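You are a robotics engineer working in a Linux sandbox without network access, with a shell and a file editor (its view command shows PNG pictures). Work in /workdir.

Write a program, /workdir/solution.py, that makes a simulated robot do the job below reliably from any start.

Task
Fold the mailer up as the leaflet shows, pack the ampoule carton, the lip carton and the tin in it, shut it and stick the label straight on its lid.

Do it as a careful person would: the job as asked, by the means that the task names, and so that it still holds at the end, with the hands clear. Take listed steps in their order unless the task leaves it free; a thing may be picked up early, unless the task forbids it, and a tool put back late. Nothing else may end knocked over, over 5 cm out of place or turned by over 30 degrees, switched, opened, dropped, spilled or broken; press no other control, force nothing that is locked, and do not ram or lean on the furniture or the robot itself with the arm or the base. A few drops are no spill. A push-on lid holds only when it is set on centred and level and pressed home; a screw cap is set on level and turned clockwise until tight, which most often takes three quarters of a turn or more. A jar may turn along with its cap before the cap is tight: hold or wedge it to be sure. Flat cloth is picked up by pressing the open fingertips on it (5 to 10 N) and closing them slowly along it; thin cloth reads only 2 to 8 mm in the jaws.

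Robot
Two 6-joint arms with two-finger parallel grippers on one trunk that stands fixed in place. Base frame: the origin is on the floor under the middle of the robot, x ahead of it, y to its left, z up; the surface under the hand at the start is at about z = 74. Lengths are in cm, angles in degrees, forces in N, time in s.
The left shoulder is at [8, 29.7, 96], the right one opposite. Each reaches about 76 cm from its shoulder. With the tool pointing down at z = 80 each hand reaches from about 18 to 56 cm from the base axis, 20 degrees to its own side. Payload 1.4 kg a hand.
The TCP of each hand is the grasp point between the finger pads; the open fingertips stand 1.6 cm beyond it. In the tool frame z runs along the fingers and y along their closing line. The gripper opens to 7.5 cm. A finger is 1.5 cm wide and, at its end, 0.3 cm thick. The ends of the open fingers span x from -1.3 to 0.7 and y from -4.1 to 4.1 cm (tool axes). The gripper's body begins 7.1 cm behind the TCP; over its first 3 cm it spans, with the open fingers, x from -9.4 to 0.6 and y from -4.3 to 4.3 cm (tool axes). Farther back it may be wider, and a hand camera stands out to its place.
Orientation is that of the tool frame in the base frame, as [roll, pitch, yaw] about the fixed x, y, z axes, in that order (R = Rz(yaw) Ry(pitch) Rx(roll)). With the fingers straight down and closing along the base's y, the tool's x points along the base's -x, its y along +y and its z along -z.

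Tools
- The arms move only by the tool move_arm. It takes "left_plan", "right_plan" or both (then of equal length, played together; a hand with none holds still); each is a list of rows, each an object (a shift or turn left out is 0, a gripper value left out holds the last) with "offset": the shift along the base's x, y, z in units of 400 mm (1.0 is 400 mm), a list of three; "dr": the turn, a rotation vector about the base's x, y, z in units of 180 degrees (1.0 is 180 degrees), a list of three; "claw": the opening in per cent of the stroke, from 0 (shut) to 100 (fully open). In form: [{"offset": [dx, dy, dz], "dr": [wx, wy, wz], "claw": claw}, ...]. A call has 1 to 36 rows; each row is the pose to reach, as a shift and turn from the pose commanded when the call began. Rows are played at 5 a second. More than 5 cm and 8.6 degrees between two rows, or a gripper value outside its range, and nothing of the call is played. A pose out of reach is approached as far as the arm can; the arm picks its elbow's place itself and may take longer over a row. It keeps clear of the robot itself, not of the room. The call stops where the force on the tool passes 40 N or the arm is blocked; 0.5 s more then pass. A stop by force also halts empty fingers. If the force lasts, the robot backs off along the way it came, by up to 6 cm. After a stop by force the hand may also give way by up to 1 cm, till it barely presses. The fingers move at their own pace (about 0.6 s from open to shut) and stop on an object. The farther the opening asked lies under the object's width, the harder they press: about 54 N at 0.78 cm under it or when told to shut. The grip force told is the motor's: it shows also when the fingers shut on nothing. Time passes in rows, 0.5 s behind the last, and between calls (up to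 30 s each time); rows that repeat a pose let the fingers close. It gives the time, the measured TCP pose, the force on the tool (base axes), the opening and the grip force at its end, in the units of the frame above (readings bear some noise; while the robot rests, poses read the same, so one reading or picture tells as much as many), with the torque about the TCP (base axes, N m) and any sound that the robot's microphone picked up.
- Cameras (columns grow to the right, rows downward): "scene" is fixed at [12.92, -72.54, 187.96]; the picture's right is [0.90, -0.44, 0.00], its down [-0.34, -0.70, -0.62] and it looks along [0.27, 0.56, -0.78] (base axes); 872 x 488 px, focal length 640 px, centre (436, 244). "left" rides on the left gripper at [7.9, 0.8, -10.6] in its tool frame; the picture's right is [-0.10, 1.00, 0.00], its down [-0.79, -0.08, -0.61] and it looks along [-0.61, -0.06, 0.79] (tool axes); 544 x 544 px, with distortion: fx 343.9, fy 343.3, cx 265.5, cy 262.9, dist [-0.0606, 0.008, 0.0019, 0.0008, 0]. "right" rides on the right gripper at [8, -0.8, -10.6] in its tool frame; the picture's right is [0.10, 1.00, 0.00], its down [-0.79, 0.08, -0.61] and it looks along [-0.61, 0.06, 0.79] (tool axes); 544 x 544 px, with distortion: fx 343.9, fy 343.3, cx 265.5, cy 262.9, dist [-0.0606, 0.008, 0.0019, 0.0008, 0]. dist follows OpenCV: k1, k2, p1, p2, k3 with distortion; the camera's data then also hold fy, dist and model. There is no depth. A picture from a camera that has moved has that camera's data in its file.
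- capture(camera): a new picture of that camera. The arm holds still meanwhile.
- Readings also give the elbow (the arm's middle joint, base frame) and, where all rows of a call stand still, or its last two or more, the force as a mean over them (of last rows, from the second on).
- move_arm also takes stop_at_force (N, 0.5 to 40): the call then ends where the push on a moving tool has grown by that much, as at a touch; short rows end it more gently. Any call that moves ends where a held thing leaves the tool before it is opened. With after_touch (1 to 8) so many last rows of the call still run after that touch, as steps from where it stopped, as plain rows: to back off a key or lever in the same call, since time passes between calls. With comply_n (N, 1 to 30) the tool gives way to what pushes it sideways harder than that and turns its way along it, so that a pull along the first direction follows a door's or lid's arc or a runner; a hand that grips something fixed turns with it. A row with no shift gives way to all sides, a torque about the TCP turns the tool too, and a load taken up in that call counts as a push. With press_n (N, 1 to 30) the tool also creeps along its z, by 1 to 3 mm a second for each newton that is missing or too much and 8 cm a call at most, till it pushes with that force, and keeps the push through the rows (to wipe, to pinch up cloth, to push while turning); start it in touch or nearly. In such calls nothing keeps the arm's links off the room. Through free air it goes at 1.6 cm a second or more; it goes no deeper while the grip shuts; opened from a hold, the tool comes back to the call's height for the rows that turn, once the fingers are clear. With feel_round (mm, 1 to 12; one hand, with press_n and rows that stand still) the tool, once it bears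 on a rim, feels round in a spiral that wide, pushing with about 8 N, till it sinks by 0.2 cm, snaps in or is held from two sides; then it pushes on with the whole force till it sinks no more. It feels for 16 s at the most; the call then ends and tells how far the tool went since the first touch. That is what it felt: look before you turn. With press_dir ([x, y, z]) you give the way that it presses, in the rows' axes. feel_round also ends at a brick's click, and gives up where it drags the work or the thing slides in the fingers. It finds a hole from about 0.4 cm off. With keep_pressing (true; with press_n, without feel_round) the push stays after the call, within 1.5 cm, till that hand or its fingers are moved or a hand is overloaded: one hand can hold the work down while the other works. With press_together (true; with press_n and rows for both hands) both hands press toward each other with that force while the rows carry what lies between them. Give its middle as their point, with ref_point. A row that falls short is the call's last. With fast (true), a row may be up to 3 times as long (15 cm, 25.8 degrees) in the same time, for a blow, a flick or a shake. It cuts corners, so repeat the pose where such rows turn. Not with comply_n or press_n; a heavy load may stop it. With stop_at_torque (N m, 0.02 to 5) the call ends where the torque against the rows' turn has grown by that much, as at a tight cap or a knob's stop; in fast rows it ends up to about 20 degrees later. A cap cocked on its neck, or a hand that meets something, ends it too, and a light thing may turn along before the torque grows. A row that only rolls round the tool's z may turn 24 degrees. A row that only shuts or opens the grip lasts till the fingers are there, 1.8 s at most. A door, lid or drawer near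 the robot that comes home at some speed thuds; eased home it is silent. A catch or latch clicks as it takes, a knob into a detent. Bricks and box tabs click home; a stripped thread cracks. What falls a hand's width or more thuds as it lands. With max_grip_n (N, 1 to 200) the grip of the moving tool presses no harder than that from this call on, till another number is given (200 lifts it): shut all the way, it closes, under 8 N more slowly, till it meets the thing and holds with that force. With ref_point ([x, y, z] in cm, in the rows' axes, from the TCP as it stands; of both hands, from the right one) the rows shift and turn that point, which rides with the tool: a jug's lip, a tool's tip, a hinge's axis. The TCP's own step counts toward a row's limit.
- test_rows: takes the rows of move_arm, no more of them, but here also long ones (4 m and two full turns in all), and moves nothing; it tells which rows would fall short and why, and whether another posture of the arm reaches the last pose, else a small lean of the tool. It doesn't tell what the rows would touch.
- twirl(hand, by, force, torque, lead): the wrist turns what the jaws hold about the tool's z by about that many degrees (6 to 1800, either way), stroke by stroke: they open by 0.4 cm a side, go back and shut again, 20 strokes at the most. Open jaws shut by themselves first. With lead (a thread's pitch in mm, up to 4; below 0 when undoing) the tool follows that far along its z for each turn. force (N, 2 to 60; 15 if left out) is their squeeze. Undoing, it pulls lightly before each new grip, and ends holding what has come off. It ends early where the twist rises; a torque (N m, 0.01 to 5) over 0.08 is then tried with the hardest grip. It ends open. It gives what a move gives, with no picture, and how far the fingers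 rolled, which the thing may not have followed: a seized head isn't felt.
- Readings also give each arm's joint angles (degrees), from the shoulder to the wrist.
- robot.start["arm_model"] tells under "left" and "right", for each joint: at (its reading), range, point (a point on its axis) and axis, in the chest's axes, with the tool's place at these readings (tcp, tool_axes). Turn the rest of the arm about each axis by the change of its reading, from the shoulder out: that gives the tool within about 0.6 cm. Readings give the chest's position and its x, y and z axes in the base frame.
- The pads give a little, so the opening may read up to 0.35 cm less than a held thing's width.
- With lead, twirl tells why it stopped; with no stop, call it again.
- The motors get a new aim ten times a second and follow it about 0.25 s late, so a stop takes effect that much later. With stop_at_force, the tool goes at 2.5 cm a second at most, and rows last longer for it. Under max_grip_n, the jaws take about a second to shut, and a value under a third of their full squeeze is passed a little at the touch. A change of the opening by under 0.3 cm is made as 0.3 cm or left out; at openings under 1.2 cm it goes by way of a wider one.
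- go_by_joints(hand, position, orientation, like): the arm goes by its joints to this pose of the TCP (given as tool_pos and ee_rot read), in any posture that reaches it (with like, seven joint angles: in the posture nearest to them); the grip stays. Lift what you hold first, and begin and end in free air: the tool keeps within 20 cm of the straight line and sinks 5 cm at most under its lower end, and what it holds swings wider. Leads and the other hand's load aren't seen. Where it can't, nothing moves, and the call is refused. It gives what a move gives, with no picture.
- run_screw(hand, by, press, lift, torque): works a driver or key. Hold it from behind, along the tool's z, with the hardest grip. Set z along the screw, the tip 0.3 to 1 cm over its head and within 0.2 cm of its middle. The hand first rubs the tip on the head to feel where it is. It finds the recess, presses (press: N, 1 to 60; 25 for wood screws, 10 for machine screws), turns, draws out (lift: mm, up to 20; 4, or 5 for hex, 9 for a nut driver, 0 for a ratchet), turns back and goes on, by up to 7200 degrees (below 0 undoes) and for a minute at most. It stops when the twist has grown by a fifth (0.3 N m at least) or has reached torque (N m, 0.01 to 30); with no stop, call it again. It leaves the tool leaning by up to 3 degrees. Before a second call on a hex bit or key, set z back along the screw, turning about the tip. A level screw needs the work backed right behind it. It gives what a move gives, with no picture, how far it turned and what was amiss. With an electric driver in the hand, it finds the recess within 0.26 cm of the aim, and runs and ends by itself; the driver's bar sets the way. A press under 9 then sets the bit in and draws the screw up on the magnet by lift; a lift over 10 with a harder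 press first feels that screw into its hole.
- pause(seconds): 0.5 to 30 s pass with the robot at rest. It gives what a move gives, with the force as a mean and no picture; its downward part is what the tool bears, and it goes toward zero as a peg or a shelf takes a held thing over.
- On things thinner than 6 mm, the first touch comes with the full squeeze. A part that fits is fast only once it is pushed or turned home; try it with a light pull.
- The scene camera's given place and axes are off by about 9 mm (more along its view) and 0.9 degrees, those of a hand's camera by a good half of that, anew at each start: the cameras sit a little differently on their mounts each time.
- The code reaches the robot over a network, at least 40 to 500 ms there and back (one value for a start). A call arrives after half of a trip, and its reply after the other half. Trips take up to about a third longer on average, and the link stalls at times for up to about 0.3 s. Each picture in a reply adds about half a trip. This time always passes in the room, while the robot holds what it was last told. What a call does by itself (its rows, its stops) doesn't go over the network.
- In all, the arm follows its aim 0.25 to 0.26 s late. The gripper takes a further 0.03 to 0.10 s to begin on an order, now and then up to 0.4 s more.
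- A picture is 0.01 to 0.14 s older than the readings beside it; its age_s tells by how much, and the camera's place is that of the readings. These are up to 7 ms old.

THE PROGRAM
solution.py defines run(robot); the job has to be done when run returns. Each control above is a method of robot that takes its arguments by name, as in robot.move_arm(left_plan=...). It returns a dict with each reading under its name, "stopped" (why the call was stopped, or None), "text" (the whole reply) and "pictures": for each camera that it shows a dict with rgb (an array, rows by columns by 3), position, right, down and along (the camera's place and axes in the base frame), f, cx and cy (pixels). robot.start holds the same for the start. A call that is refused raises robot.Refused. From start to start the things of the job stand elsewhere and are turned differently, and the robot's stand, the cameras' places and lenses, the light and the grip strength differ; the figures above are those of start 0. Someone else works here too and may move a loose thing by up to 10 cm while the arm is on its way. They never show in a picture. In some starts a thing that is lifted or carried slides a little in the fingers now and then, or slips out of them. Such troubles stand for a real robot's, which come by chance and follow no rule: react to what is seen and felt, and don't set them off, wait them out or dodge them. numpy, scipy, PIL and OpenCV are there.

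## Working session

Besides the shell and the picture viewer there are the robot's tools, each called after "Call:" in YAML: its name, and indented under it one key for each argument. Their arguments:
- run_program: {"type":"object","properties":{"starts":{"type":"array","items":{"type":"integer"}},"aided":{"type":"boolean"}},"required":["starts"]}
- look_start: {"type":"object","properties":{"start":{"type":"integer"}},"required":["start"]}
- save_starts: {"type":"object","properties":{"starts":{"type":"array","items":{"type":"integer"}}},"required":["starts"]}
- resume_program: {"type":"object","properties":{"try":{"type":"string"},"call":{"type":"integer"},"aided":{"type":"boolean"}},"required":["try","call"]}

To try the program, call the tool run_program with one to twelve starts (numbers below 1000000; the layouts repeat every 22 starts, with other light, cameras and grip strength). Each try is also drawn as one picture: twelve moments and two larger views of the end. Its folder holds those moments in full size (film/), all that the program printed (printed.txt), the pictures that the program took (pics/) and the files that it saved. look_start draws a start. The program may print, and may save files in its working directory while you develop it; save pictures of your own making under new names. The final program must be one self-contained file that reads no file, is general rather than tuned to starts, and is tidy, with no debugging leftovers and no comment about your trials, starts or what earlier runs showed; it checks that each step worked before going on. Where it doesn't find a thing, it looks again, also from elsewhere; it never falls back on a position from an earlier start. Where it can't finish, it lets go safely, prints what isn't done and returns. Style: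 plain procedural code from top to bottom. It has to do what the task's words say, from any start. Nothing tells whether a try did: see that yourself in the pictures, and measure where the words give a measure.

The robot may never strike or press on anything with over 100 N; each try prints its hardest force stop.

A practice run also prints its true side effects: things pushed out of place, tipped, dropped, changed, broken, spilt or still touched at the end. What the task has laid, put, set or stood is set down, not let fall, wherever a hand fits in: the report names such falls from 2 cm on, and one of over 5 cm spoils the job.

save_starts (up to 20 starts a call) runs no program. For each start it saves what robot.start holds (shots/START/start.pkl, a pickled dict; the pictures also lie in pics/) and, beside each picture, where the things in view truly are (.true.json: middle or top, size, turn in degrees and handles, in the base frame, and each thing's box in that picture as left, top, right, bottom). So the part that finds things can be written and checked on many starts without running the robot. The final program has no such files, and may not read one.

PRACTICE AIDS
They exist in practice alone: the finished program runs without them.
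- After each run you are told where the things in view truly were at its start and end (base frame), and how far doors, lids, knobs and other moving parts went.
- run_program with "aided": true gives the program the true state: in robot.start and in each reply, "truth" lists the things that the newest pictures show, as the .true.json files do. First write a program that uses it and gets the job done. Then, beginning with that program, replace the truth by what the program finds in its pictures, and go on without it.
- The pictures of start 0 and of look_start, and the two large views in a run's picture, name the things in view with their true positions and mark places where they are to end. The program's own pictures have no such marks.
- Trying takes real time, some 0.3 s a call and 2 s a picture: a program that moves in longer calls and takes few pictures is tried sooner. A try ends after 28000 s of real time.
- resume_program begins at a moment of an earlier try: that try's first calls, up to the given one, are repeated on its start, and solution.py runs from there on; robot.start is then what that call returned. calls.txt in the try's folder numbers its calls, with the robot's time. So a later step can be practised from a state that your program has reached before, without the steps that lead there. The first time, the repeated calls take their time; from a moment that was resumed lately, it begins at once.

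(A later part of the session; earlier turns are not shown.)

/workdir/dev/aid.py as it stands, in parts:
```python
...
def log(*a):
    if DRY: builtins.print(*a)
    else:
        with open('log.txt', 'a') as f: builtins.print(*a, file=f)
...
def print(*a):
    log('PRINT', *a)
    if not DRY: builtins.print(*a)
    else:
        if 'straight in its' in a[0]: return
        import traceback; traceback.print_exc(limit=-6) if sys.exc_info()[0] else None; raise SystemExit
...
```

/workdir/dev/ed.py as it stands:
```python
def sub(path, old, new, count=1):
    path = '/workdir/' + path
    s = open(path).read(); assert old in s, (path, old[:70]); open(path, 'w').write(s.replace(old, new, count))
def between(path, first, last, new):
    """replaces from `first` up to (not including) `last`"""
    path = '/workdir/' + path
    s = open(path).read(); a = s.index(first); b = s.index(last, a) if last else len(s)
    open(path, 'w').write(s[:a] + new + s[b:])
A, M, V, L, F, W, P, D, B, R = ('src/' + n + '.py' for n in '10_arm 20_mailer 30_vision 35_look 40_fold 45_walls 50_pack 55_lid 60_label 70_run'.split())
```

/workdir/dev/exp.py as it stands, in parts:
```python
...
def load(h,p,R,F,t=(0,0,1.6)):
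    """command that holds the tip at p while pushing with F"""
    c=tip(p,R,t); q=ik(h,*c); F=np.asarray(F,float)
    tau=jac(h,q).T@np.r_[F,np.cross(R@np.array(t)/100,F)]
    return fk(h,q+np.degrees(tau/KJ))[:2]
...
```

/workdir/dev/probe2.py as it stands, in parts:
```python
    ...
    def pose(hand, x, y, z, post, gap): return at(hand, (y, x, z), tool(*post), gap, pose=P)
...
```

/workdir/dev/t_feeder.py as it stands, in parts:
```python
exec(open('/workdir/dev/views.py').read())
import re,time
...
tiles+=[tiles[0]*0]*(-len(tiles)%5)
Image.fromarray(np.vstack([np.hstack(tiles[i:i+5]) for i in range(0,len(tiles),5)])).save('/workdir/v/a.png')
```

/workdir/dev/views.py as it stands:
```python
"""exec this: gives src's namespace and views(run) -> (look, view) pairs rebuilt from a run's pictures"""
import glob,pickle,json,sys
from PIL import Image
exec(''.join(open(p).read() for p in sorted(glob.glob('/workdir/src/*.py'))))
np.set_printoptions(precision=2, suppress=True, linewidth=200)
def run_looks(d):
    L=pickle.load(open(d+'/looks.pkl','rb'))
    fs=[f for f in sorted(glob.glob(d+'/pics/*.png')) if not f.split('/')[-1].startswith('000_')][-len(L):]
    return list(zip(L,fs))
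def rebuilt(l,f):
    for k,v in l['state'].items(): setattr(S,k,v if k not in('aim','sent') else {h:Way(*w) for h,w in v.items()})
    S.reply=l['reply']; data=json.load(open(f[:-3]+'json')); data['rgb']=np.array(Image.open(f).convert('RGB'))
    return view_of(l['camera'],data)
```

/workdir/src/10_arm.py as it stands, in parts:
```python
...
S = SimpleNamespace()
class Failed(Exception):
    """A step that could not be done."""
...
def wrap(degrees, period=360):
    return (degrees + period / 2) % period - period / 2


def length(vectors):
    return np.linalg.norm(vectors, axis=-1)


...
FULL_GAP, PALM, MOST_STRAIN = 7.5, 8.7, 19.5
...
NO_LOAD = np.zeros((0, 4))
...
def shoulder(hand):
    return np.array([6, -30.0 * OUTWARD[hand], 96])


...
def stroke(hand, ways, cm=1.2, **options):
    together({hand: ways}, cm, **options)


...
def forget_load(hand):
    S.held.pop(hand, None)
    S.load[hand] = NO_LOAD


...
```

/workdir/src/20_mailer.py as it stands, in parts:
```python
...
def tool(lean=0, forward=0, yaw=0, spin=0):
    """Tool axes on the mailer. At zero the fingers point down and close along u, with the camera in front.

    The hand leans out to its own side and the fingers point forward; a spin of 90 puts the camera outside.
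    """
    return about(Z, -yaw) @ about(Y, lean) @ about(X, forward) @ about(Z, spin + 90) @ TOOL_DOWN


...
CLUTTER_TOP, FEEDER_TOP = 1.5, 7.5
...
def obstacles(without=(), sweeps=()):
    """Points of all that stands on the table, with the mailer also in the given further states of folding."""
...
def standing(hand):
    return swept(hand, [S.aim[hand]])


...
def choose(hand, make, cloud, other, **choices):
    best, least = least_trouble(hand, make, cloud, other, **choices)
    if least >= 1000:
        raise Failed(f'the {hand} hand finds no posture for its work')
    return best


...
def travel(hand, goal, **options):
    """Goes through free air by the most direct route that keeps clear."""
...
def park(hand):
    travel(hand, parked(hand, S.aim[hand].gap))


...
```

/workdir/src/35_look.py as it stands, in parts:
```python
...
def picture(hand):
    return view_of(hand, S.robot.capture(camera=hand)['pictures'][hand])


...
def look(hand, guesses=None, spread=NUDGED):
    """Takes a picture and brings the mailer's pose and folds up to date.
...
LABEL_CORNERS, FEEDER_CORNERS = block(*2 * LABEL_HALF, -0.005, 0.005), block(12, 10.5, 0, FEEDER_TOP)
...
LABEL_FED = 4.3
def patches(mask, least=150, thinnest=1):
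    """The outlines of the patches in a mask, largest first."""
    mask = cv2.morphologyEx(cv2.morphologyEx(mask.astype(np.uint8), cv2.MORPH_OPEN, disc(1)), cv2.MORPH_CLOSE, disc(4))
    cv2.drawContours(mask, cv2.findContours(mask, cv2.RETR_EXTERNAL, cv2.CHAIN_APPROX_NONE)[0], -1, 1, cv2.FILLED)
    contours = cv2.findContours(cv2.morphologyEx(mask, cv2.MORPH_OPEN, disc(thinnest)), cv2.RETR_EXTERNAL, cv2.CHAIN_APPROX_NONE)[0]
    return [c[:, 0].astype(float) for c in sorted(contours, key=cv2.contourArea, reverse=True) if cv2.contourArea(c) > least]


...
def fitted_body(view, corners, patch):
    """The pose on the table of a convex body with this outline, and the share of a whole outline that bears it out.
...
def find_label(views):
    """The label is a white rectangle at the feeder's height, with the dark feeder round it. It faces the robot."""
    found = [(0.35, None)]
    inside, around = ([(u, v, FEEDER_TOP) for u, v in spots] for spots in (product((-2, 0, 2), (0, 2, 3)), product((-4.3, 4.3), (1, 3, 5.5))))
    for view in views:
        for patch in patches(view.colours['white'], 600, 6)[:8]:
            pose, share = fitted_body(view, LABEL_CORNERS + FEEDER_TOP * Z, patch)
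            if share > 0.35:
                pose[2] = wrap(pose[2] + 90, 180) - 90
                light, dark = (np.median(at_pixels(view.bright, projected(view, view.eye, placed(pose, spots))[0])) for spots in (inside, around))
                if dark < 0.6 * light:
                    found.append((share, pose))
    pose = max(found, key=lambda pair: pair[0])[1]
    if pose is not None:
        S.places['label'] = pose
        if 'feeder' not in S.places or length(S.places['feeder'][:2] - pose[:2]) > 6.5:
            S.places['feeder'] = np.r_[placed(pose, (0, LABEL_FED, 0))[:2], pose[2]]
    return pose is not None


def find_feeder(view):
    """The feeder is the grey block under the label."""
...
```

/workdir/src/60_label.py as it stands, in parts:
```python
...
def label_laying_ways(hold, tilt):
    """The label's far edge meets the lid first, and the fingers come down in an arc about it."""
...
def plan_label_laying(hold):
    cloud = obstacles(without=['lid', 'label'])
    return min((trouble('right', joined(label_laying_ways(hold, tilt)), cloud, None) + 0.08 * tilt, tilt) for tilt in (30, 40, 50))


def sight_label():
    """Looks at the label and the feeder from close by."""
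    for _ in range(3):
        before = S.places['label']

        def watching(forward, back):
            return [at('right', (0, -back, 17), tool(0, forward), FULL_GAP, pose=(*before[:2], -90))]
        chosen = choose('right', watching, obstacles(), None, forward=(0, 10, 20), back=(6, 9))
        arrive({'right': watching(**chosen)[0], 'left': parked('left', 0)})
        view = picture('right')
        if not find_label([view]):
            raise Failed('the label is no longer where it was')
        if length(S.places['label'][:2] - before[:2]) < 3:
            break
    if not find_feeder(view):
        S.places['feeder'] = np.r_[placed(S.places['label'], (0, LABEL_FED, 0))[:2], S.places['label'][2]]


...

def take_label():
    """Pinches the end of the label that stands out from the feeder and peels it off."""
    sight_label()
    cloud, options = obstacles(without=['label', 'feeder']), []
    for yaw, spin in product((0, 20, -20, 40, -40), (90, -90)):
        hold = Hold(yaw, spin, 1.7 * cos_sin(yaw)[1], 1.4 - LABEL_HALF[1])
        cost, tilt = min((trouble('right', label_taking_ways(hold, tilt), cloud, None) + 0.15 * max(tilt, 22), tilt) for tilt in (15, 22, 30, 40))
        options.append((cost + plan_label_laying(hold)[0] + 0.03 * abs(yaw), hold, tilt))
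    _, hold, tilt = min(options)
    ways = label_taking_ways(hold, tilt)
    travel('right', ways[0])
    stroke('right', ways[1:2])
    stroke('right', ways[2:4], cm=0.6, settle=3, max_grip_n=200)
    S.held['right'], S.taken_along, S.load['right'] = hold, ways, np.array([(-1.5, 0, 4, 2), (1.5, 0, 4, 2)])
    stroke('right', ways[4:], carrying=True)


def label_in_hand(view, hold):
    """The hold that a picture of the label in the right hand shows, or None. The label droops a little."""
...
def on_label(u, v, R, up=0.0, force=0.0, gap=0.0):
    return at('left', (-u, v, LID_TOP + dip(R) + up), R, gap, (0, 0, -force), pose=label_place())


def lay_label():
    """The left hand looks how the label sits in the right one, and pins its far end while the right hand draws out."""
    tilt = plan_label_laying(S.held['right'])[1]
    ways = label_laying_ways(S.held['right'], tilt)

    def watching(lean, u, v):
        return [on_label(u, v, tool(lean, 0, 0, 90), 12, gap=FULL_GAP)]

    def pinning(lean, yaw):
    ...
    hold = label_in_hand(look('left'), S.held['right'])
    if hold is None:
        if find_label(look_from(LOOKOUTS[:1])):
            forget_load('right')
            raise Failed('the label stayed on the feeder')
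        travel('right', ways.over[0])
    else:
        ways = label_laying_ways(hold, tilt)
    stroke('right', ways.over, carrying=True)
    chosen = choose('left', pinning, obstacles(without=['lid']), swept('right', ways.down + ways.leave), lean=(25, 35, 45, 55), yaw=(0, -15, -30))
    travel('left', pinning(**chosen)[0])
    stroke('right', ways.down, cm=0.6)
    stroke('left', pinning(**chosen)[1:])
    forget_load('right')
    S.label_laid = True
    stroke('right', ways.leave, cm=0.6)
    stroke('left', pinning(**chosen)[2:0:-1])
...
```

```bash
cd /workdir && cat > dev/t_lab.py <<'EOF'
exec(open('/workdir/dev/views.py').read())
tiles=[]
for k in (10,12):
    l,f=run_looks(f'/workdir/runs/083_start{k}')[-1]
    v=rebuilt(l,f); print(find_label([v]))
    for patch in patches(v.colours['white'], 600, 6)[:8]:
        print(patch.mean(0), len(patch), fitted_body(v, LABEL_CORNERS + FEEDER_TOP * Z, patch))
    im=np.uint8(np.clip(v.rgb,0,255)); m=im.copy(); m[v.colours['white']]=(0,255,255)
    tiles.append(np.hstack([im,m]))
Image.fromarray(np.vstack(tiles)).save('/workdir/v/a.png')
EOF
python3 dev/t_lab.py
```

```text
False
[267.16 253.63] 509 (array([ 41.89, -27.82,  97.72]), np.float64(-0.025694299489084728))
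[490.96 498.54] 418 (array([71.32,  7.68, 87.92]), np.float64(0.276386141264827))
[297.15 428.68] 266 (array([ 63.86, -21.13,  98.33]), np.float64(0.20088042980668597))
[430.29 446.77] 155 (None, 0)
[515.5  377.01] 168 (array([57.32,  1.17, 14.92]), np.float64(0.35836999814207265))
[ 10.92 522.77] 124 (None, 0)
False
[502.14 507.82] 319 (array([87.59,  8.66, 59.48]), np.float64(0.24288915740195063))
[265.34 293.05] 313 (array([ 57.6 , -28.01, 100.79]), np.float64(0.13617752899545876))
[327.28 427.42] 247 (array([ 74.41, -18.85,  88.4 ]), np.float64(0.16010309915180904))
```

View /workdir/v/a.png

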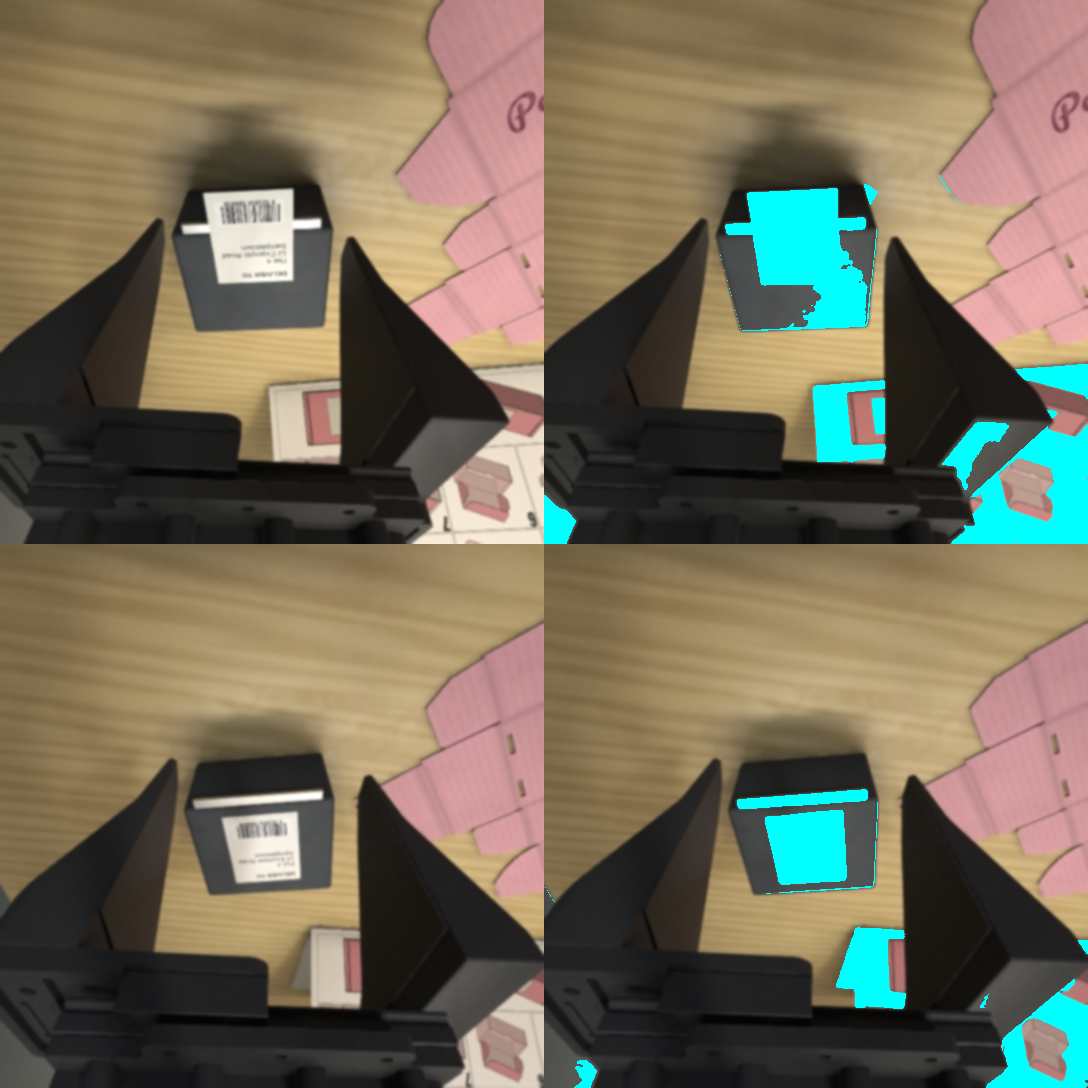

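```bash
cd /workdir && python3 - <<'EOF'
import sys; sys.path.insert(0,'dev')
from ed import *
sub(L,'''    for view in views:
        for patch in patches(view.colours['white'], 600, 6)[:8]:
''','''    for view, (least, thinnest) in product(views, ((90, 6), (125, 9), (160, 9))):
        for patch in patches(view.colours['white'] & (view.bright > least), 600, thinnest)[:5]:
''')
EOF
cat > dev/t_lab.py <<'EOF'
exec(open('/workdir/dev/views.py').read())
import re,time
for d in sorted(glob.glob('/workdir/runs/080_*')+glob.glob('/workdir/runs/078_*')+glob.glob('/workdir/runs/083_*')):
    try: txt=open(d+'/log.txt').read(); LL=run_looks(d)
    except Exception: continue
    calls=[int(m[1]) for m in re.finditer(r'#(\d+) cap r[^\n]*\n   label',txt)]
    first=[x[0]['call'] for x in LL if x[0]['camera']=='right'][:3]
    out=[]
    for l,f in LL:
        if l['call'] in calls+first:
            v=rebuilt(l,f); S.places={}; t=time.time(); ok=find_label([v]); L=l['truth']['label']
            e=np.r_[S.places['label'][:2]-L['centre'][:2],wrap(S.places['label'][2]-L['yaw'])] if ok else None
            out.append('%d:%s'%(l['call'],'%.1f,%.1f,%.0f'%tuple(e) if ok else '-')+('^' if L['centre'][2]>81.7 else '')+('F' if ok and l['call'] in calls and find_feeder(v) else ''))
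    print(d[-11:],' '.join(out),'%.1fs'%(time.time()-t))
EOF
python3 dev/t_lab.py
```

```text
/078_start1 4:- 8:- 12:- 0.1s
078_start10 4:-0.8,-0.3,-3 8:-2.3,-0.9,-2 12:- 0.3s
078_start11 4:-1.5,0.6,3 8:-0.2,0.1,3 12:- 530:-0.0,-0.1,0F 0.4s
078_start12 4:0.4,0.4,2 8:- 12:- 0.0s
078_start14 4:-0.2,-0.3,-0 8:31.0,16.1,3 12:- 469:-0.3,-0.5,-0F 0.1s
078_start15 4:1.0,0.1,-0 8:- 12:- 524:-0.3,-0.3,-0F 0.3s
/078_start2 4:-1.1,0.5,-3 8:- 12:- 550:-0.3,0.2,-0F 0.1s
/078_start4 4:1.4,0.2,-3 8:-0.5,-0.0,-3 12:- 0.0s
/078_start5 4:- 8:- 12:- 0.0s
/078_start6 4:- 8:- 12:- 0.1s
/078_start7 4:0.8,-2.4,-4 8:- 12:- 509:-0.2,-0.3,0F 0.3s
/078_start8 4:0.3,0.0,-6 8:-2.3,1.0,-3 12:- 0.1s
080_start10 4:-0.8,-0.3,-3 8:-2.3,-0.9,-2 12:- 526:0.0,0.1,0F 0.3s
080_start12 4:0.3,0.4,3 8:- 12:- 486:-0.3,0.1,-0F 0.4s
080_start16 4:1.6,0.3,0 8:1.1,1.6,-1 12:- 473:-0.3,-0.1,0F 0.1s
080_start18 4:0.2,-1.0,3 8:- 12:- 435:-0.1,-0.4,0F 0.2s
080_start19 4:-1.6,-0.3,5 8:0.8,-1.2,3 12:- 426:0.3,-0.1,-0F 0.3s
/080_start2 4:-1.1,0.5,-3 8:- 12:- 484:-0.4,0.1,-0F 0.1s
080_start20 4:1.2,0.8,-0 8:-0.4,0.8,1 12:- 486:-0.4,0.1,0F 0.2s
/080_start3 4:-0.7,0.3,-2 8:- 12:- 461:-0.1,0.2,-1F 0.1s
/080_start4 4:1.4,0.2,-3 8:-0.5,-0.0,-3 12:- 430:-0.1,-0.3,-0F 0.4s
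/080_start6 4:- 8:- 12:- 460:0.4,-0.3,0F 0.3s
/080_start8 4:0.3,-0.0,-5 8:-2.3,1.1,-5 12:- 451:-0.6,0.2,-0F 0.2s
/080_start9 4:-2.1,0.4,-0 8:- 12:- 504:0.6,-0.5,0F 516:0.5,-0.3,1F 532:0.7,-0.5,1F 558:0.3,-0.4,-1F 574:0.7,-0.4,-0F 0.3s
083_start10 4:-0.8,-0.3,-4 8:-2.2,-0.8,-2 12:- 15:0.2,-0.1,-1F 0.4s
083_start12 4:0.3,0.4,2 8:- 12:- 15:-0.4,0.1,-0F 30:-0.4,0.1,0F 0.4s
/083_start9 4:-2.1,0.3,-0 8:- 12:- 15:0.4,-0.4,-0F 31:-^ 0.1s
```

```bash
cd /workdir && python3 - <<'EOF'
import sys; sys.path.insert(0,'dev')
from ed import *
sub(L,'''            if share > 0.35:
                pose[2]''','''            if share > 0.35 and length(pose[:2] - shoulder('right')[:2]) < 64:
                pose[2]''')
EOF
python3 dev/t_lab.py | grep start14; dev/mk dev/t_ls3.py
```

```text
078_start14 4:-0.2,-0.3,-0 8:- 12:- 469:-0.3,-0.5,-0F 0.2s
```

Call:
run_program:
  starts: [12]
  aided: true

```text
start 12: the program ran to its end; ended at 85 s after 49 calls; force stops 0; side effects: none; picture: runs/084_start12/film.png
truly, at the start (base frame, cm): mailer middle [47.5, 3.6, 74.1], turned -51.0 degrees; ampoule carton middle [58.2, 39.4, 75.2], turned -93.0 degrees; mailer inside top [47.8, 3.8, 74.3], turned -51.0 degrees; lip carton middle [40.3, 41.0, 75.2], turned -93.0 degrees; tin middle [47.6, 40.3, 75.2], turned -95.0 degrees; label middle [55.8, -28.7, 81.5], turned -79.0 degrees; mailer front wall middle [40.5, -2.1, 74.1], turned to 0.0 degrees (shut 90.0, open 0.0); mailer left front ear middle [32.7, 7.6, 74.1], turned to -0.0 degrees (shut 90.0, open 0.0); mailer right front ear middle [48.5, -11.8, 74.1], turned to -0.0 degrees (shut 90.0, open 0.0); mailer left outer wall middle [38.9, 14.2, 74.1], turned to -0.0 degrees (shut 90.0, open 0.0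); mailer left wall top middle [36.5, 17.1, 74.1], turned to -0.0 degrees (shut 90.0, open 0.0); mailer left inner wall middle [34.2, 20.0, 74.1], turned to 0.0 degrees (shut 90.0, open 0.0); mailer right outer wall middle [56.2, -7.1, 74.1], turned to -0.0 degrees (shut 90.0, open 0.0); mailer left back ear middle [46.6, 18.9, 74.1], turned to 0.0 degrees (shut 90.0, open 0.0); mailer back wall middle [54.6, 9.3, 74.1], turned to -0.0 degrees (shut 90.0, open 0.0); mailer right wall top middle [58.6, -10.0, 74.1], turned to 0.0 degrees (shut 90.0, open 0.0)
truly, at the end (base frame, cm): mailer middle [47.5, 3.6, 74.1], turned -51.0 degrees; ampoule carton middle [58.2, 39.4, 75.2], turned -93.0 degrees; mailer inside top [47.8, 3.8, 74.3], turned -51.0 degrees; tin middle [47.6, 40.3, 75.2], turned -95.0 degrees; label middle [60.2, -27.8, 81.5], turned -79.0 degrees; label feeder middle [60.0, -27.9, 77.7], turned -79.0 degrees; mailer left inner wall middle [34.2, 20.0, 74.1], turned to 0.0 degrees (shut 90.0, open 0.0); mailer left wall top middle [36.5, 17.1, 74.1], turned to -0.0 degrees (shut 90.0, open 0.0); mailer right front ear middle [48.5, -11.8, 74.1], turned to -0.0 degrees (shut 90.0, open 0.0); mailer right inner wall middle [60.9, -12.9, 74.1], turned to 0.0 degrees (shut 90.0, open 0.0); mailer left outer wall middle [38.9, 14.2, 74.1], turned to -0.0 degrees (shut 90.0, open 0.0); mailer right wall top middle [58.6, -10.0, 74.1], turned to 0.0 degrees (shut 90.0, open 0.0); mailer left back ear middle [46.6, 18.9, 74.1], turned to 0.0 degrees (shut 90.0, open 0.0); mailer right outer wall middle [56.2, -7.1, 74.1], turned to -0.0 degrees (shut 90.0, open 0.0); mailer left front ear middle [32.7, 7.6, 74.1], turned to -0.0 degrees (shut 90.0, open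 0.0); mailer left lid wing middle [54.0, 24.0, 74.1], turned to 0.0 degrees (shut 90.0, open 0.0)
truly, parts that move: mailer front wall turns from 90 (shut) to 0 (open) degrees: 0 at the start, 0 to 0 on the way, 0 at the end; mailer left front ear turns from 90 (shut) to 0 (open) degrees: -0 at the start, -0 to -0 on the way, -0 at the end; mailer right front ear turns from 90 (shut) to 0 (open) degrees: -0 at the start, -0 to -0 on the way, -0 at the end; mailer left outer wall turns from 90 (shut) to 0 (open) degrees: -0 at the start, -0 to -0 on the way, -0 at the end; mailer left wall top turns from 90 (shut) to 0 (open) degrees: -0 at the start, -0 to -0 on the way, -0 at the end; mailer left inner wall turns from 90 (shut) to 0 (open) degrees: 0 at the start, 0 to 0 on the way, 0 at the end; mailer right outer wall turns from 90 (shut) to 0 (open) degrees: -0 at the start, -0 to -0 on the way, -0 at the end; mailer left back ear turns from 90 (shut) to 0 (open) degrees: 0 at the start, 0 to 0 on the way, 0 at the end
```

```bash
cd /workdir && for k in 12; do grep -v "fit \|cap \|true_up" runs/084_start$k/log.txt | cut -c1-220 | sed 's/| .*//' | tail -22; done
```

```text
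    tip [-0.5  -1.23 13.43] label [ 0.01  0.79 11.4 ] dist 2.91 -79.0 45 [82.7, 88.2] 0.02 48.1 [-0.3, 0.2, -2.7]
   label False [ 55.42 -28.64 -79.21] [ 56.2 -28.5 -79. ]
#23 run r tip 31.5 -10.3 13.3 err -0.0 -0.1 -0.2 F -2 -4 1 g0.02 
#24 run r tip 30.7 -11.8 8.3 err 0.1 0.0 0.0 F 0 1 3 g0.02 
    tip [-0.54  2.01  8.33] label [0.07 4.85 8.4 ] dist 2.90 -79.0 0 [81.5, 83.3] 0.02 48.4 [0.6, 0.1, 2.9]
#26 run r tip 28.0 -13.7 14.3 err -0.1 -0.0 0.0 F -1 -1 -3 g0.91 
    tip [-1.98 -0.83 14.31] label [0.07 4.85 7.6 ] dist 9.03 -79.0 2 [81.5, 81.7] 0.91 0.1 [-0.8, 0.1, -2.7]
   label True [ 59.77 -27.71 -78.61] [ 60.2 -27.8 -79. ]
   label True [ 59.95 -27.5  -78.68] [ 60.2 -27.8 -79. ]
   rel [-0.26  0.09  0.  ] 0.6857854015804037 feeder [ 59.91 -27.77 -79.36] {'name': 'label', 'centre': [60.2, -27.8, 81.6], 'size': [6.0, 8.0, 0.0], 'yaw': -79.0, 'tilt': 2, 'foot_top_z': [81.5, 81.7]}
#35 slide_label r tip 32.6 -8.8 8.5 err 0.0 -0.1 -0.1 F 1 1 2 g2.58 
#36 slide_label r tip 32.6 -8.9 7.7 err 0.0 -0.2 -0.1 F -2 -1 2 g2.58 
#37 slide_label r tip 30.9 -12.5 7.8 err 0.1 0.2 0.0 F 3 5 -0 g2.58 
#38 slide_label r tip 30.8 -12.8 10.7 err -0.0 -0.1 -0.1 F 0 -0 -2 g2.58 
   label True [ 59.87 -27.47 -78.53] [ 60.2 -27.8 -79. ]
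   rel [-0.29  0.12  0.  ] 0.8403055866847922 feeder [ 59.8  -27.78 -79.37] {'name': 'label', 'centre': [60.2, -27.8, 81.5], 'size': [6.0, 8.0, 0.0], 'yaw': -79.0, 'tilt': 0, 'foot_top_z': [81.5, 81.5]}
#43 slide_label r tip 32.5 -8.9 8.4 err -0.0 -0.1 -0.2 F -0 1 2 g2.62 
#44 slide_label r tip 32.3 -9.2 7.6 err -0.2 -0.4 -0.2 F -1 -1 5 g2.62 
#45 slide_label r tip 30.9 -12.1 7.7 err 0.2 0.7 -0.0 F 5 7 1 g2.62 
#46 slide_label r tip 30.6 -13.0 10.6 err -0.1 -0.1 -0.2 F -2 -1 -2 g2.62 
   label True [ 59.86 -27.46 -78.53] [ 60.2 -27.8 -79. ]
   rel [-0.28  0.13  0.  ] 0.8387202818087758 feeder [ 59.79 -27.76 -79.37] {'name': 'label', 'centre': [60.2, -27.8, 81.5], 'size': [6.0, 8.0, 0.0], 'yaw': -79.0, 'tilt': 0, 'foot_top_z': [81.5, 81.5]}
```

```bash
cd /workdir && python3 - <<'EOF'
import sys; sys.path.insert(0,'dev')
from ed import *
between(B,'''    if not find_feeder(view):''','''def take_label():''','''    if find_feeder(view) and length(S.places['feeder'][:2] - S.places['label'][:2]) < LABEL_FED - 1.2:
        raise Failed('the label does not stand out from the feeder')


''')
sub(B,'''    """Looks at the label and the feeder from close by."""''','''    """Looks from close by where the label is, and whether its end is free."""''')
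sub(B,'''    S.held['right'], S.taken_along, S.load['right'] = hold, ways, np.array([(-1.5, 0, 4, 2), (1.5, 0, 4, 2)])
    stroke('right', ways[4:], carrying=True)
''','''    S.held['right'], S.taken_along = hold, ways
    stroke('right', ways[4:], carrying=True)
    if find_label([picture('right')]):
        forget_load('right')
        raise Failed('the label stayed on the feeder')
    S.load['right'] = np.array([(-1.5, 0, 4, 2), (1.5, 0, 4, 2)])
''')
between(B,'''def lay_label():''','''    stroke('right', ways.over, carrying=True)''','''def watch_label():
    """The hold that the left hand sees the right one have on the label."""
    def watching(lean, u, v):
        return [on_label(u, v, tool(lean, 0, 0, 90), 12, gap=FULL_GAP)]
    S.load['right'] = NO_LOAD
    for places in ({'u': (-3, -6), 'v': (3, 5)}, {'u': (-8, -10), 'v': (6, 8)}, {'u': (0, -2), 'v': (7, 9)}):
        travel('left', watching(**choose('left', watching, obstacles(), standing('right'), lean=(10, 20, 30), **places))[0])
        hold = label_in_hand(look('left'), S.held['right'])
        if hold:
            return hold
    forget_load('right')
    raise Failed('the label is not seen in the hand')


def lay_label():
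    """The left hand pins the label's far end to the lid while the right hand draws out."""
    def pinning(lean, yaw):
        R = tool(lean, 0, yaw, 90)
        return [on_label(-5, 2.5, R, 7), on_label(0, 2.5, R, 2.5), on_label(0, 2.5, R, 0.5), on_label(0, 2.5, R, 0, 6)]
    tilt = plan_label_laying(S.held['right'])[1]
    park('left')
    travel('right', label_laying_ways(S.held['right'], tilt).over[0], carrying=True)
    ways = label_laying_ways(watch_label(), tilt)
''')
EOF
cat > dev/t_lab2.py <<'EOF'
exec(open('/workdir/dev/views.py').read())
for d in ('082_start9','082_start12','081_start9'):
    for l,f in run_looks('/workdir/runs/'+d)[-2:]:
        v=rebuilt(l,f); print(d,find_label([v]),S.places['label'],l['truth']['label']['centre'])
EOF
python3 dev/t_lab2.py; for k in 8 4 10 18 12 6 20 19 3 16 2; do awk '/== .*lay_label/{f=1} f' runs/080_start$k/log.txt | grep -A1 "TEXT" | cut -c1-250 | sed "s/^/$k /; s/(the readings.*measured one//; s/| .*//" ; done | head -50
```

```text
082_start9 True [ 42.86 -37.4  -89.99] [42.1, -36.4, 81.5]
082_start9 True [ 42.88 -37.33 -90.56] [42.1, -36.4, 81.5]
082_start12 False [ 55.39 -28.67 -79.04] [55.4, -28.8, 84.8]
082_start12 False [ 55.39 -28.67 -79.04] [55.4, -28.8, 86.3]
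081_start9 True [ 42.52 -36.76 -92.39] [42.1, -36.4, 81.5]
081_start9 True [ 42.95 -37.11 -91.94] [42.1, -36.4, 81.5]
8    TEXT stopped in row 10 (left hand): the force on the tool passed its limit at 40 N  [] [1.3, -0.3, 0.5] [-0.3, -0.6, 0.4]
8 #463 lay_label l tip -1.3 2.0 7.3 err 0.8 -0.5 -0.1 F 2 -2 9 g0.0 
10    TEXT stopped in row 25 (left hand): the force on the tool passed its limit at 40 N  [] [0.4, -0.4, 0.2] [0.5, 1.2, 0.3]
10 #546 press_label l tip -4.1 -3.7 7.7 err 0.0 -0.4 -0.4 F -0 1 -3 g0.0 
18    TEXT stopped in row 10 (left hand): the force on the tool passed its limit at 40 N  [] [0.1, 0.6, 0.1] [1.0, -0.1, 0.8]
18 #447 lay_label l tip -1.7 2.2 7.3 err 0.4 -0.3 -0.1 F 2 -1 11 g0.0 
12    TEXT stopped in row 10 (left hand): the force on the tool passed its limit at 40 N  [] [0.4, -0.3, -0.4] [0.2, 0.4, -0.2]
12 #499 lay_label l tip -1.6 2.2 7.3 err 0.5 -0.3 -0.1 F 3 -3 8 g0.0 
20    TEXT stopped in row 13 (left hand): the force on the tool passed its limit at 40 N  [] [0.2, 1.1, 0.2] [-0.4, 0.6, -0.4]
20 #508 press_label l tip -4.2 -3.4 7.9 err -0.1 -0.1 -0.2 F -0 0 -3 g0.0 
3    TEXT stopped in row 10 (left hand): the force on the tool passed its limit at 40 N  [] [0.9, 0.2, 0.1] [-0.5, -0.7, 0.2]
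3 #473 lay_label l tip -1.9 2.3 7.3 err 0.2 -0.2 -0.2 F 1 5 10 g0.0 
16    TEXT stopped in row 21 (left hand): the force on the tool passed its limit at 40 N  [] [0.7, -1.0, 1.2] [-0.4, -0.6, 0.3]
16 #495 press_label l tip -4.0 -3.6 7.7 err 0.1 -0.3 -0.4 F -0 0 -3 g0.0 
2    TEXT stopped in row 9 (left hand): the force on the tool passed its limit at 40 N  [] [0.0, 0.1, 0.2] [0.1, 0.1, 0.9]
2 #505 press_label l tip -3.9 -3.6 7.6 err 0.2 -0.3 -0.5 F 0 -0 -3 g0.0 
```

```bash
cd /workdir && sed -n '/^def hold_down/,/^def front_wall_ways\|^def rock/p' src/40_fold.py | head -120; grep -n "^def " src/40_fold.py
```

```text
def hold_down(hand, places, avoid, sweeps=(), push=(0, 0, -21), tight=False):
    """Presses the mailer on the table with the shut fingers, out of the way of the other hand's waypoints.

    Where that is tight, only the hand's pressing pose is kept out of their way, but by a wider berth.
    """
    def make(place, lean, forward, turn):
        R = tool(lean, forward, *turn)
        return [at(hand, (*place, z + CARD + dip(R)), R, push=share * np.array(push)) for z, share in ((9, 0), (1.8, 0), (-0.1, 0), (-0.1, 1))]
    chosen = choose(hand, lambda **choice: make(**choice)[3 * tight:], obstacles(sweeps=sweeps), swept(OTHER[hand], avoid, 1.5 * tight),
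                    place=places, lean=(20, 30, 10, 40, 48), forward=(10, 0, 20, -10, -20),
                    turn=((0, 0), (0, 45), (0, 90), (0, 20), (-25, 0), (25, 0), (25, 90), (-50, 0)))
    arrive({hand: make(**chosen)[0], OTHER[hand]: avoid[0]})
    look(hand)
    ways = make(**chosen)
    stroke(hand, ways[:2], cm=3, settle=0)
    stroke(hand, ways[2:], cm=0.7)


def let_go(hand):
    here = S.aim[hand]
    stroke(hand, [shifted(here, 0.3 * Z), shifted(here, 8.5 * Z)], cm=2.5, settle=0)


# The height of an edge that a finger can get under.
RAISED = 1.3
# A flap that lies on the table: a point of its hinge, the way it runs from there and how far.
Flap = namedtuple('Flap', 'hinge runs span')


def round_hinge(flap, angle, radius, behind=0.45, lowest=0.5):
    """The place just behind the flap's outer face at this angle and distance from its hinge."""
    c, s = cos_sin(angle)
    place = flap.hinge + flap.runs * (radius * c + behind * s)
    return place + Z * max(CARD / 2 + radius * s - behind * c, lowest)


def leaning(flap, R, lean):
    return about(np.cross(flap.runs, Z), -lean) @ R


def pry_ways(hand, flap, R, floor=0.0, edge=0.0):
    """The upright finger meets the table beside the flap, pushes on its edge and lifts it by friction."""
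    def beside(out, z, inward=0, down=0):
        return at(hand, flap.hinge + flap.runs * (flap.span + 0.3 + out) + z * Z, R, push=-inward * flap.runs - down * Z)
    lift = []
    for angle in np.linspace(0, 48, 4):
        c, s = cos_sin(angle)
        lift.append(at(hand, flap.hinge + flap.runs * (0.3 + edge + flap.span * c) + Z * (floor + 0.3 + flap.span * s), R,
                       push=-7.5 * (c * flap.runs + 0.3 * s * Z)))
    return SimpleNamespace(over=[beside(1.3, 9), beside(1.3, 3)], touch=[beside(1.3, dip(R)), beside(1.3, dip(R) - 0.1, down=6)],
                           push=[beside(1.3, floor, 2, 4), beside(0, floor, 10, 4), beside(0, floor, 7.5, 3)], lift=lift,
                           leave=[beside(0.5, 0.75 * flap.span + 0.5), beside(1.8, 0.6 * flap.span)])


def joined(parts):
    return [way for ways in vars(parts).values() for way in ways]


def pry(hand, flap, R):
    ways = pry_ways(hand, flap, R)
    stroke(hand, ways.over[1:] + ways.touch, cm=0.8)
    floor = tip_on_mailer(hand)[2]
    stroke(hand, pry_ways(hand, flap, R, floor).push, cm=0.6)
    edge = np.clip((tip_on_mailer(hand) - flap.hinge) @ flap.runs - flap.span - 0.3, -0.8, 0.8)
    ways = pry_ways(hand, flap, R, floor, edge)
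    stroke(hand, ways.lift, cm=1.6, settle=0)
    stroke(hand, ways.leave + ways.over[1:], cm=2)


def pry_up(hand, name, flap, postures, hold_places, then=(), sweeps=()):
    """Lifts a flap's edge off the table while the other hand holds the blank down, clear also of the waypoints that follow."""
    R = choose(hand, lambda R: joined(pry_ways(hand, flap, R)), obstacles(without=[name]), None, R=postures)['R']
    hold_down(OTHER[hand], hold_places, [*joined(pry_ways(hand, flap, R)), *then], sweeps)
    stroke(hand, pry_ways(hand, flap, R).over, cm=3)
    look(hand, spread=STILL)
    for _ in range(5):
        if edge_height(name) < RAISED:
            pry(hand, flap, R)
            look(hand, {name: (S.folds[name], 16)})
    if edge_height(name) < RAISED:
        raise Failed(f'the {name} did not come off the table')


def scoop_ways(hand, flap, R, leans):
    """The leaning finger gets under the raised edge and carries the flap round its hinge until it lies flat."""
    def way(angle, distance, push=(0, 0, 0)):
        tilted = leaning(flap, R, np.interp(angle, (0, 70), leans))
        return at(hand, round_hinge(flap, angle, distance, lowest=dip(tilted) + 0.15), tilted, push=push)
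    span, radius = flap.span, 3.5
    return SimpleNamespace(
        enter=[way(30, span + 3), way(0, span + 1.5), way(0, span - 0.6), way(20, span - 0.9), way(40, span - 1.4)],
        carry=[way(angle, radius) for angle in np.linspace(60, 172, 8)] + [way(175, radius, -4 * Z)],
        leave=[way(150, radius), way(120, radius), way(95, radius + 0.5), way(72, span + 0.5), way(62, span + 4)])


# From this angle on the shut fingers can get under the front wall.
PRIED = 26
# Ways to pry up the front wall: the push, and the hand's lean, yaw and forward tilt at first, in between and for the lift.
ROCKING = (8.5, (-3, 14, 8), (28, 14, 8), (28, -4, 20))
WIDE_ROCKING = (9, (-3, 24, 3), (30, 24, 3), (30, -4, 20))
RUBBING = (11, (0, 0, 2), (8, 0, 2), (8, 0, 2))


def front_wall_pry_ways(hand, u, manner=ROCKING, floor=0.0, edge=0.0):
    """The pad of one open finger meets the wall's edge. Rocked on its corner, the finger becomes a ramp under that edge."""
    def way(radius, z, inward, down, posture, gap=6):
        lean, yaw, forward = posture
        R = about(Z, -yaw) @ about(X, forward) @ tool(lean, spin=90)
        place = (u + 0.55 * (1 - cos_sin(lean)[0]), -FLOOR_V - radius, z + 0.5 * abs(R[2, 0]))
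        return at(hand, place, R, gap, inward * Y - down * Z, finger=-Y)
    push, first, rocked, ramp = manner
    lift = [way(edge + WALL * c - 0.1, floor - 0.7 + WALL * s, push * (1 - 0.45 * s), -2 * s, ramp, 6 - 3 * s)
            for c, s in map(cos_sin, range(14, 71, 14))]
    return SimpleNamespace(
        over=[way(8.2, 9, 0, 0, rocked), way(8.2, 3, 0, 0, rocked), way(8.2, 1.2, 0, 0, first)], touch=[way(8.2, 0.1, 0, 0, first), way(8.2, 0, 0, 6, first)],
        push=[way(8.2, floor, 2, 4, first), way(6.9, floor, push + 1, 4, first), way(6.9, floor, push, 4, first)],
        rock=[way(WALL + edge, floor, push, 3, posture) for posture in (rocked, ramp)],
        under=[way(8.2, 0.9, 0, 0, ramp), way(6.9, 0.8, 2, 0, ramp)], lift=lift,
        leave=[way(5, 7, 0, 0, ramp, 3.2), way(8.2, 9, 0, 0, rocked)])

11:def cramped(pose, room, us, vs):
15:def far_off(pose, hand, place, most):
19:def too_near(pose, least, us, v):
24:def wrung(pose, hand, place, R):
30:def nearer_hand(pose):
34:def askew(pose):
40:def unfit_for_front_wall(pose):
47:def unfit_for_front_ears(pose):
51:def unfit_for_back_ears(pose):
56:def unfit_for_left_wall(pose):
62:def unfit_for_right_wall(pose):
68:def unfit_for_lid(pose):
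75:def blank_room(pose):
79:def next_pose(goal):
98:def drag_tracks(pairs, target):
103:def awkwardness(tracks):
112:def drag_ways(hand, pair, target, lean, forward, yaw):
125:def plan_drag(pair, target):
136:def drag(target):
157:def lay_straight():
173:def hold_down(hand, places, avoid, sweeps=(), push=(0, 0, -21), tight=False):
191:def let_go(hand):
202:def round_hinge(flap, angle, radius, behind=0.45, lowest=0.5):
209:def leaning(flap, R, lean):
213:def pry_ways(hand, flap, R, floor=0.0, edge=0.0):
227:def joined(parts):
231:def pry(hand, flap, R):
242:def pry_up(hand, name, flap, postures, hold_places, then=(), sweeps=()):
256:def scoop_ways(hand, flap, R, leans):
276:def front_wall_pry_ways(hand, u, manner=ROCKING, floor=0.0, edge=0.0):
294:def pry_front_wall(hand, u, manner):
313:def front_wall_fold_ways(hand, u, lean, forward):
324:def fold_front_wall():
```

```bash
cd /workdir && cat src/55_lid.py; for k in 8 4 10 18 12 6 20 19 3 16 2; do grep END runs/080_start$k/log.txt | cut -c1-150; done
```

```text
# ---------------------------------------------------------------- the lid

LID = TUCK_V - LID_V
LID_PARTS = ['lid', 'tuck flap', 'left wing', 'right wing']


def lid_lean():
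    """By how many degrees the lid leans forward from upright."""
    return S.folds['back wall'] + S.folds['lid'] - 90


def on_lid(hand, angle, place, R, gap=0.0, down=0.0, finger=None):
    """A waypoint that is given for the upright lid, from its hinge, and has turned forward with it by this angle."""
    turn = about(X, angle)
    return at(hand, lid_hinge() + turn @ place, turn @ R, gap, (0, 0, -down), finger)


def lid_hinge():
    return np.array([0, FLOOR_V + WALL * cos_sin(np.clip(S.folds['back wall'], 86, 91))[0], WALL + CARD / 2])


def hold_lid(hand, avoid):
    """Takes the standing lid from the side, across its flat wing, and sets it upright."""
    def make(lean, s):
        R = tool(lean, spin=90)
        return [on_lid(hand, angle, (7.6, 0, s) - back * R[:, 2], R, gap)
                for angle, back, gap in ((lid_lean(), 9.5, 4.5), (lid_lean(), 0, 4.5), (0, 0, 0))]
    cloud = obstacles(without=['lid', hand + ' wing'], sweeps=[{'tuck flap': angle} for angle in (65, 95, 125)])
    chosen = choose(hand, make, cloud, swept(OTHER[hand], avoid), lean=(62, 66, 58), s=(4.6, 5.2))
    arrive({hand: make(**chosen)[0], OTHER[hand]: avoid[0]})
    look(hand)
    ways = make(**chosen)
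    stroke(hand, ways[:2], cm=2.5)
    pinch(hand, 'lid')
    stroke(hand, ways[2:])
    S.folds['lid'] -= lid_lean()


def lid_flap_ways(hand, name, lean, along, end=128):
    """The tuck flap is creased only so far that it still springs against the front wall, which keeps the lid shut."""
    if name == 'tuck flap':
        return pinch_fold_ways(hand, lid_hinge() + (along, 0, LID), Z, -Y, tool(lean, spin=90), 5.1, S.folds[name], end)
    return pinch_fold_ways(hand, lid_hinge() + (WING_U + 0.2, 0, along), X, -Y, tool(lean, spin=90), 3.7, S.folds[name], depth=2)


def plan_lid_flap(hand, name):
    choices = dict(lean=(52, 60, 45), along=(1, 3)) if name == 'tuck flap' else dict(lean=(60, 64, 57), along=(4.6, 5.2))
    cloud = obstacles(without=[name, 'lid', hand + ' wing'])
    return choose(hand, lambda **choice: joined(lid_flap_ways(hand, name, **choice)), cloud, None, **choices)


def fold_lid_flap(hand, name, pressed=0.0, **options):
    """Gives back the waypoints that let the flap go."""
    chosen = plan_lid_flap(hand, name)
    travel(hand, lid_flap_ways(hand, name, **chosen).enter[0])
    look(hand)
    ways = lid_flap_ways(hand, name, **chosen, **options)
    pinch_fold(hand, ways, pressed)
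    if pressed and not 0.36 < reading(hand).gap < 1.2:
        raise Failed(f'the {name} did not fold over')
    return ways.leave


def fold_lid_flaps():
    """The right hand keeps hold of its wing, so as to steady the lid. Gives back the waypoints that let it go."""
    hold_lid('left', joined(lid_flap_ways('right', 'tuck flap', **plan_lid_flap('right', 'tuck flap'))))
    for end in (128, 134, 140):
        if S.folds['tuck flap'] < 54:
            stroke('right', fold_lid_flap('right', 'tuck flap', end=end))
            look('right', {'tuck flap': (62, 0, 30)})
    if S.folds['tuck flap'] < 48:
        raise Failed('the tuck flap did not take its crease')
    leave = fold_lid_flap('right', 'right wing', 0.4)
    S.folds['right wing'] = 172
    grip('left', 3.5)
    stroke('left', [shifted(S.aim['left'], -9.5 * S.aim['left'].R[:, 2])], cm=2.5, settle=0)
    stroke('left', fold_lid_flap('left', 'left wing', 0.8), max_grip_n=200)
    look('left', {'left wing': (95, 20, 60)})
    return leave


def shutting_ways(hand, lean, u):
    """The open fingers sit over the lid's front corner and carry it down; one then presses the lid home."""
    def astride(angle, deep, force=0.0, behind=0.0):
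        R = about(X, -min(angle + 8, 28)) @ tool(np.interp(angle, (0, 30), (lean, 20)), spin=90)
        gap = 3.9 / abs(R[1, 1])
        down = deep + gap * abs(R[2, 1]) - 0.5 * abs(R[2, 0])
        return on_lid(hand, angle, (u, CARD / 2 + behind, LID - down), R, gap + 0.3 * behind, force, Y)

    def on_top(angle, force, up=0.0):
        return on_lid(hand, angle, (u, CARD / 2 + 0.2 + up, 7.4), about(X, -7 - angle) @ tool(20, spin=90), 4.4, force, Y)
    first = np.clip(lid_lean(), 0, 52)
    return SimpleNamespace(
        over=[astride(first, -5, 0, 1.3), astride(first, -2, 0, 1.3), astride(first, -0.5, 3, 1.3)],
        enter=[astride(first, 0.7, 6, 0.7), astride(first, 1.7, 7)],
        carry=[astride(angle, np.interp(angle, (58, 68), (1.8, 1)), np.interp(angle, (15, 35), (6, 3.5)))
               for angle in (5, 15, 25, 35, 45, 52, 58, 63, 68) if angle > first],
        press=[on_top(70, 7), on_top(76, 8), on_top(83, 8), on_top(90, 10), on_top(90, 16)],
        leave=[on_top(90, 6), on_top(90, 0), on_top(90, 0, 1.5), on_top(90, 0, 8)])


def shut_lid(leave):
    chosen = choose('left', lambda **choice: joined(shutting_ways('left', **choice)),
                    obstacles(without=[*LID_PARTS, 'front wall']), None, lean=(35, 25, 45), u=(2, 4))
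    travel('left', shutting_ways('left', **chosen).over[0])
    look('left')
    ways = shutting_ways('left', **chosen)
    stroke('left', ways.over + ways.enter, cm=0.8)
    if leave:
        stroke('right', leave, max_grip_n=200)
        S.folds['right wing'] = 98
    S.unsure = ['lid']
    stroke('left', ways.carry + ways.press, cm=0.8, degrees=4, settle=4)
    stroke('left', ways.leave)
    S.folds.update({'lid': 91, 'tuck flap': 90})
    look('left', {'lid': (91, 70, 45)})


def shut_next():
    """Folds the lid's flaps if they need it, and shuts the lid. Tells whether that was still to do."""
    flaps_folded = S.folds['tuck flap'] > 42 and min(S.folds['left wing'], S.folds['right wing']) > 72
    if flaps_folded and lid_lean() > 78:
        return False
    make_room(unfit_for_lid)
    S.unsure = LID_PARTS if lid_lean() < 45 else ['lid']
    shut_lid([] if flaps_folded else fold_lid_flaps())
    return True
END 863.8 37.6,3.2,-85 t0 lbe:90 lfe:90 liw:104 llW:93 low:90 lwT:76 rfe:90 rwT:90 {'ampoule carton': ([38.5, 3.5, 75.1], -175.0), 'lip carton': ([37.
END 833.7 38.4,1.7,-89 t0 lbe:90 lfe:90 liw:95 llW:91 low:90 lwT:85 rfe:90 riw:91 row:90 rwT:88 {'ampoule carton': ([39.2, 2.1, 75.1], 180.0), 'lip ca
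END 1015.6 38.0,3.3,-88 t0 lbe:90 lfe:90 liw:93 llW:92 low:90 lwT:86 rfe:90 row:90 rwT:90 {'ampoule carton': ([39.3, 4.1, 75.1], -176.0), 'lip carton'
END 880.8 37.8,1.4,-87 t0 lbe:90 lfe:90 liw:95 llW:93 low:90 lwT:84 rfe:90 riw:93 row:90 rwT:86 {'ampoule carton': ([39.0, 1.0, 75.1], 3.0), 'lip cart
END 922.0 38.7,3.2,-88 t0 lbe:90 lfe:90 liw:94 llW:90 low:90 lwT:85 l:92 rfe:90 riw:90 row:90 rwT:89 {'ampoule carton': ([39.7, 3.6, 75.1], -180.0), '
END 885.3 37.9,-3.1,-91 t0 lfe:90 low:90 lwT:85 l:91 rbe:90 rfe:90 riw:92 rlW:103 row:90 rwT:88 {'ampoule carton': ([39.6, -3.1, 75.1], -177.0), 'lip 
END 1131.2 38.7,4.4,-89 t0 fw:89 lbe:90 lfe:90 liw:92 llW:93 low:90 lwT:88 l:91 rfe:90 rwT:88 {'ampoule carton': ([39.4, 5.1, 75.1], -179.0), 'lip car
END 803.5 38.6,0.4,-90 t0 lfe:90 liw:99 llW:91 low:90 lwT:80 rfe:90 riw:91 rlW:103 row:90 rwT:88 {'ampoule carton': ([39.7, 0.4, 75.1], -179.0), 'lip 
END 874.4 39.7,-0.7,-90 t0 lfe:90 liw:93 low:90 lwT:86 rbe:90 riw:89 rlW:103 row:90 rwT:90 {'ampoule carton': ([40.6, -0.6, 75.1], -2.0), 'lip carton'
END 1029.9 38.4,2.3,-89 t0 lbe:90 lfe:90 liw:94 llW:93 low:90 lwT:85 rfe:90 row:90 rwT:82 {'ampoule carton': ([39.5, 2.3, 75.1], 2.0), 'lip carton': (
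END 867.3 38.9,-0.2,-89 t0 lfe:90 liw:94 llW:91 low:90 lwT:86 rfe:90 riw:89 rlW:103 row:90 rwT:90 {'ampoule carton': ([39.9, 0.0, 75.1], -179.0), 'lip
```

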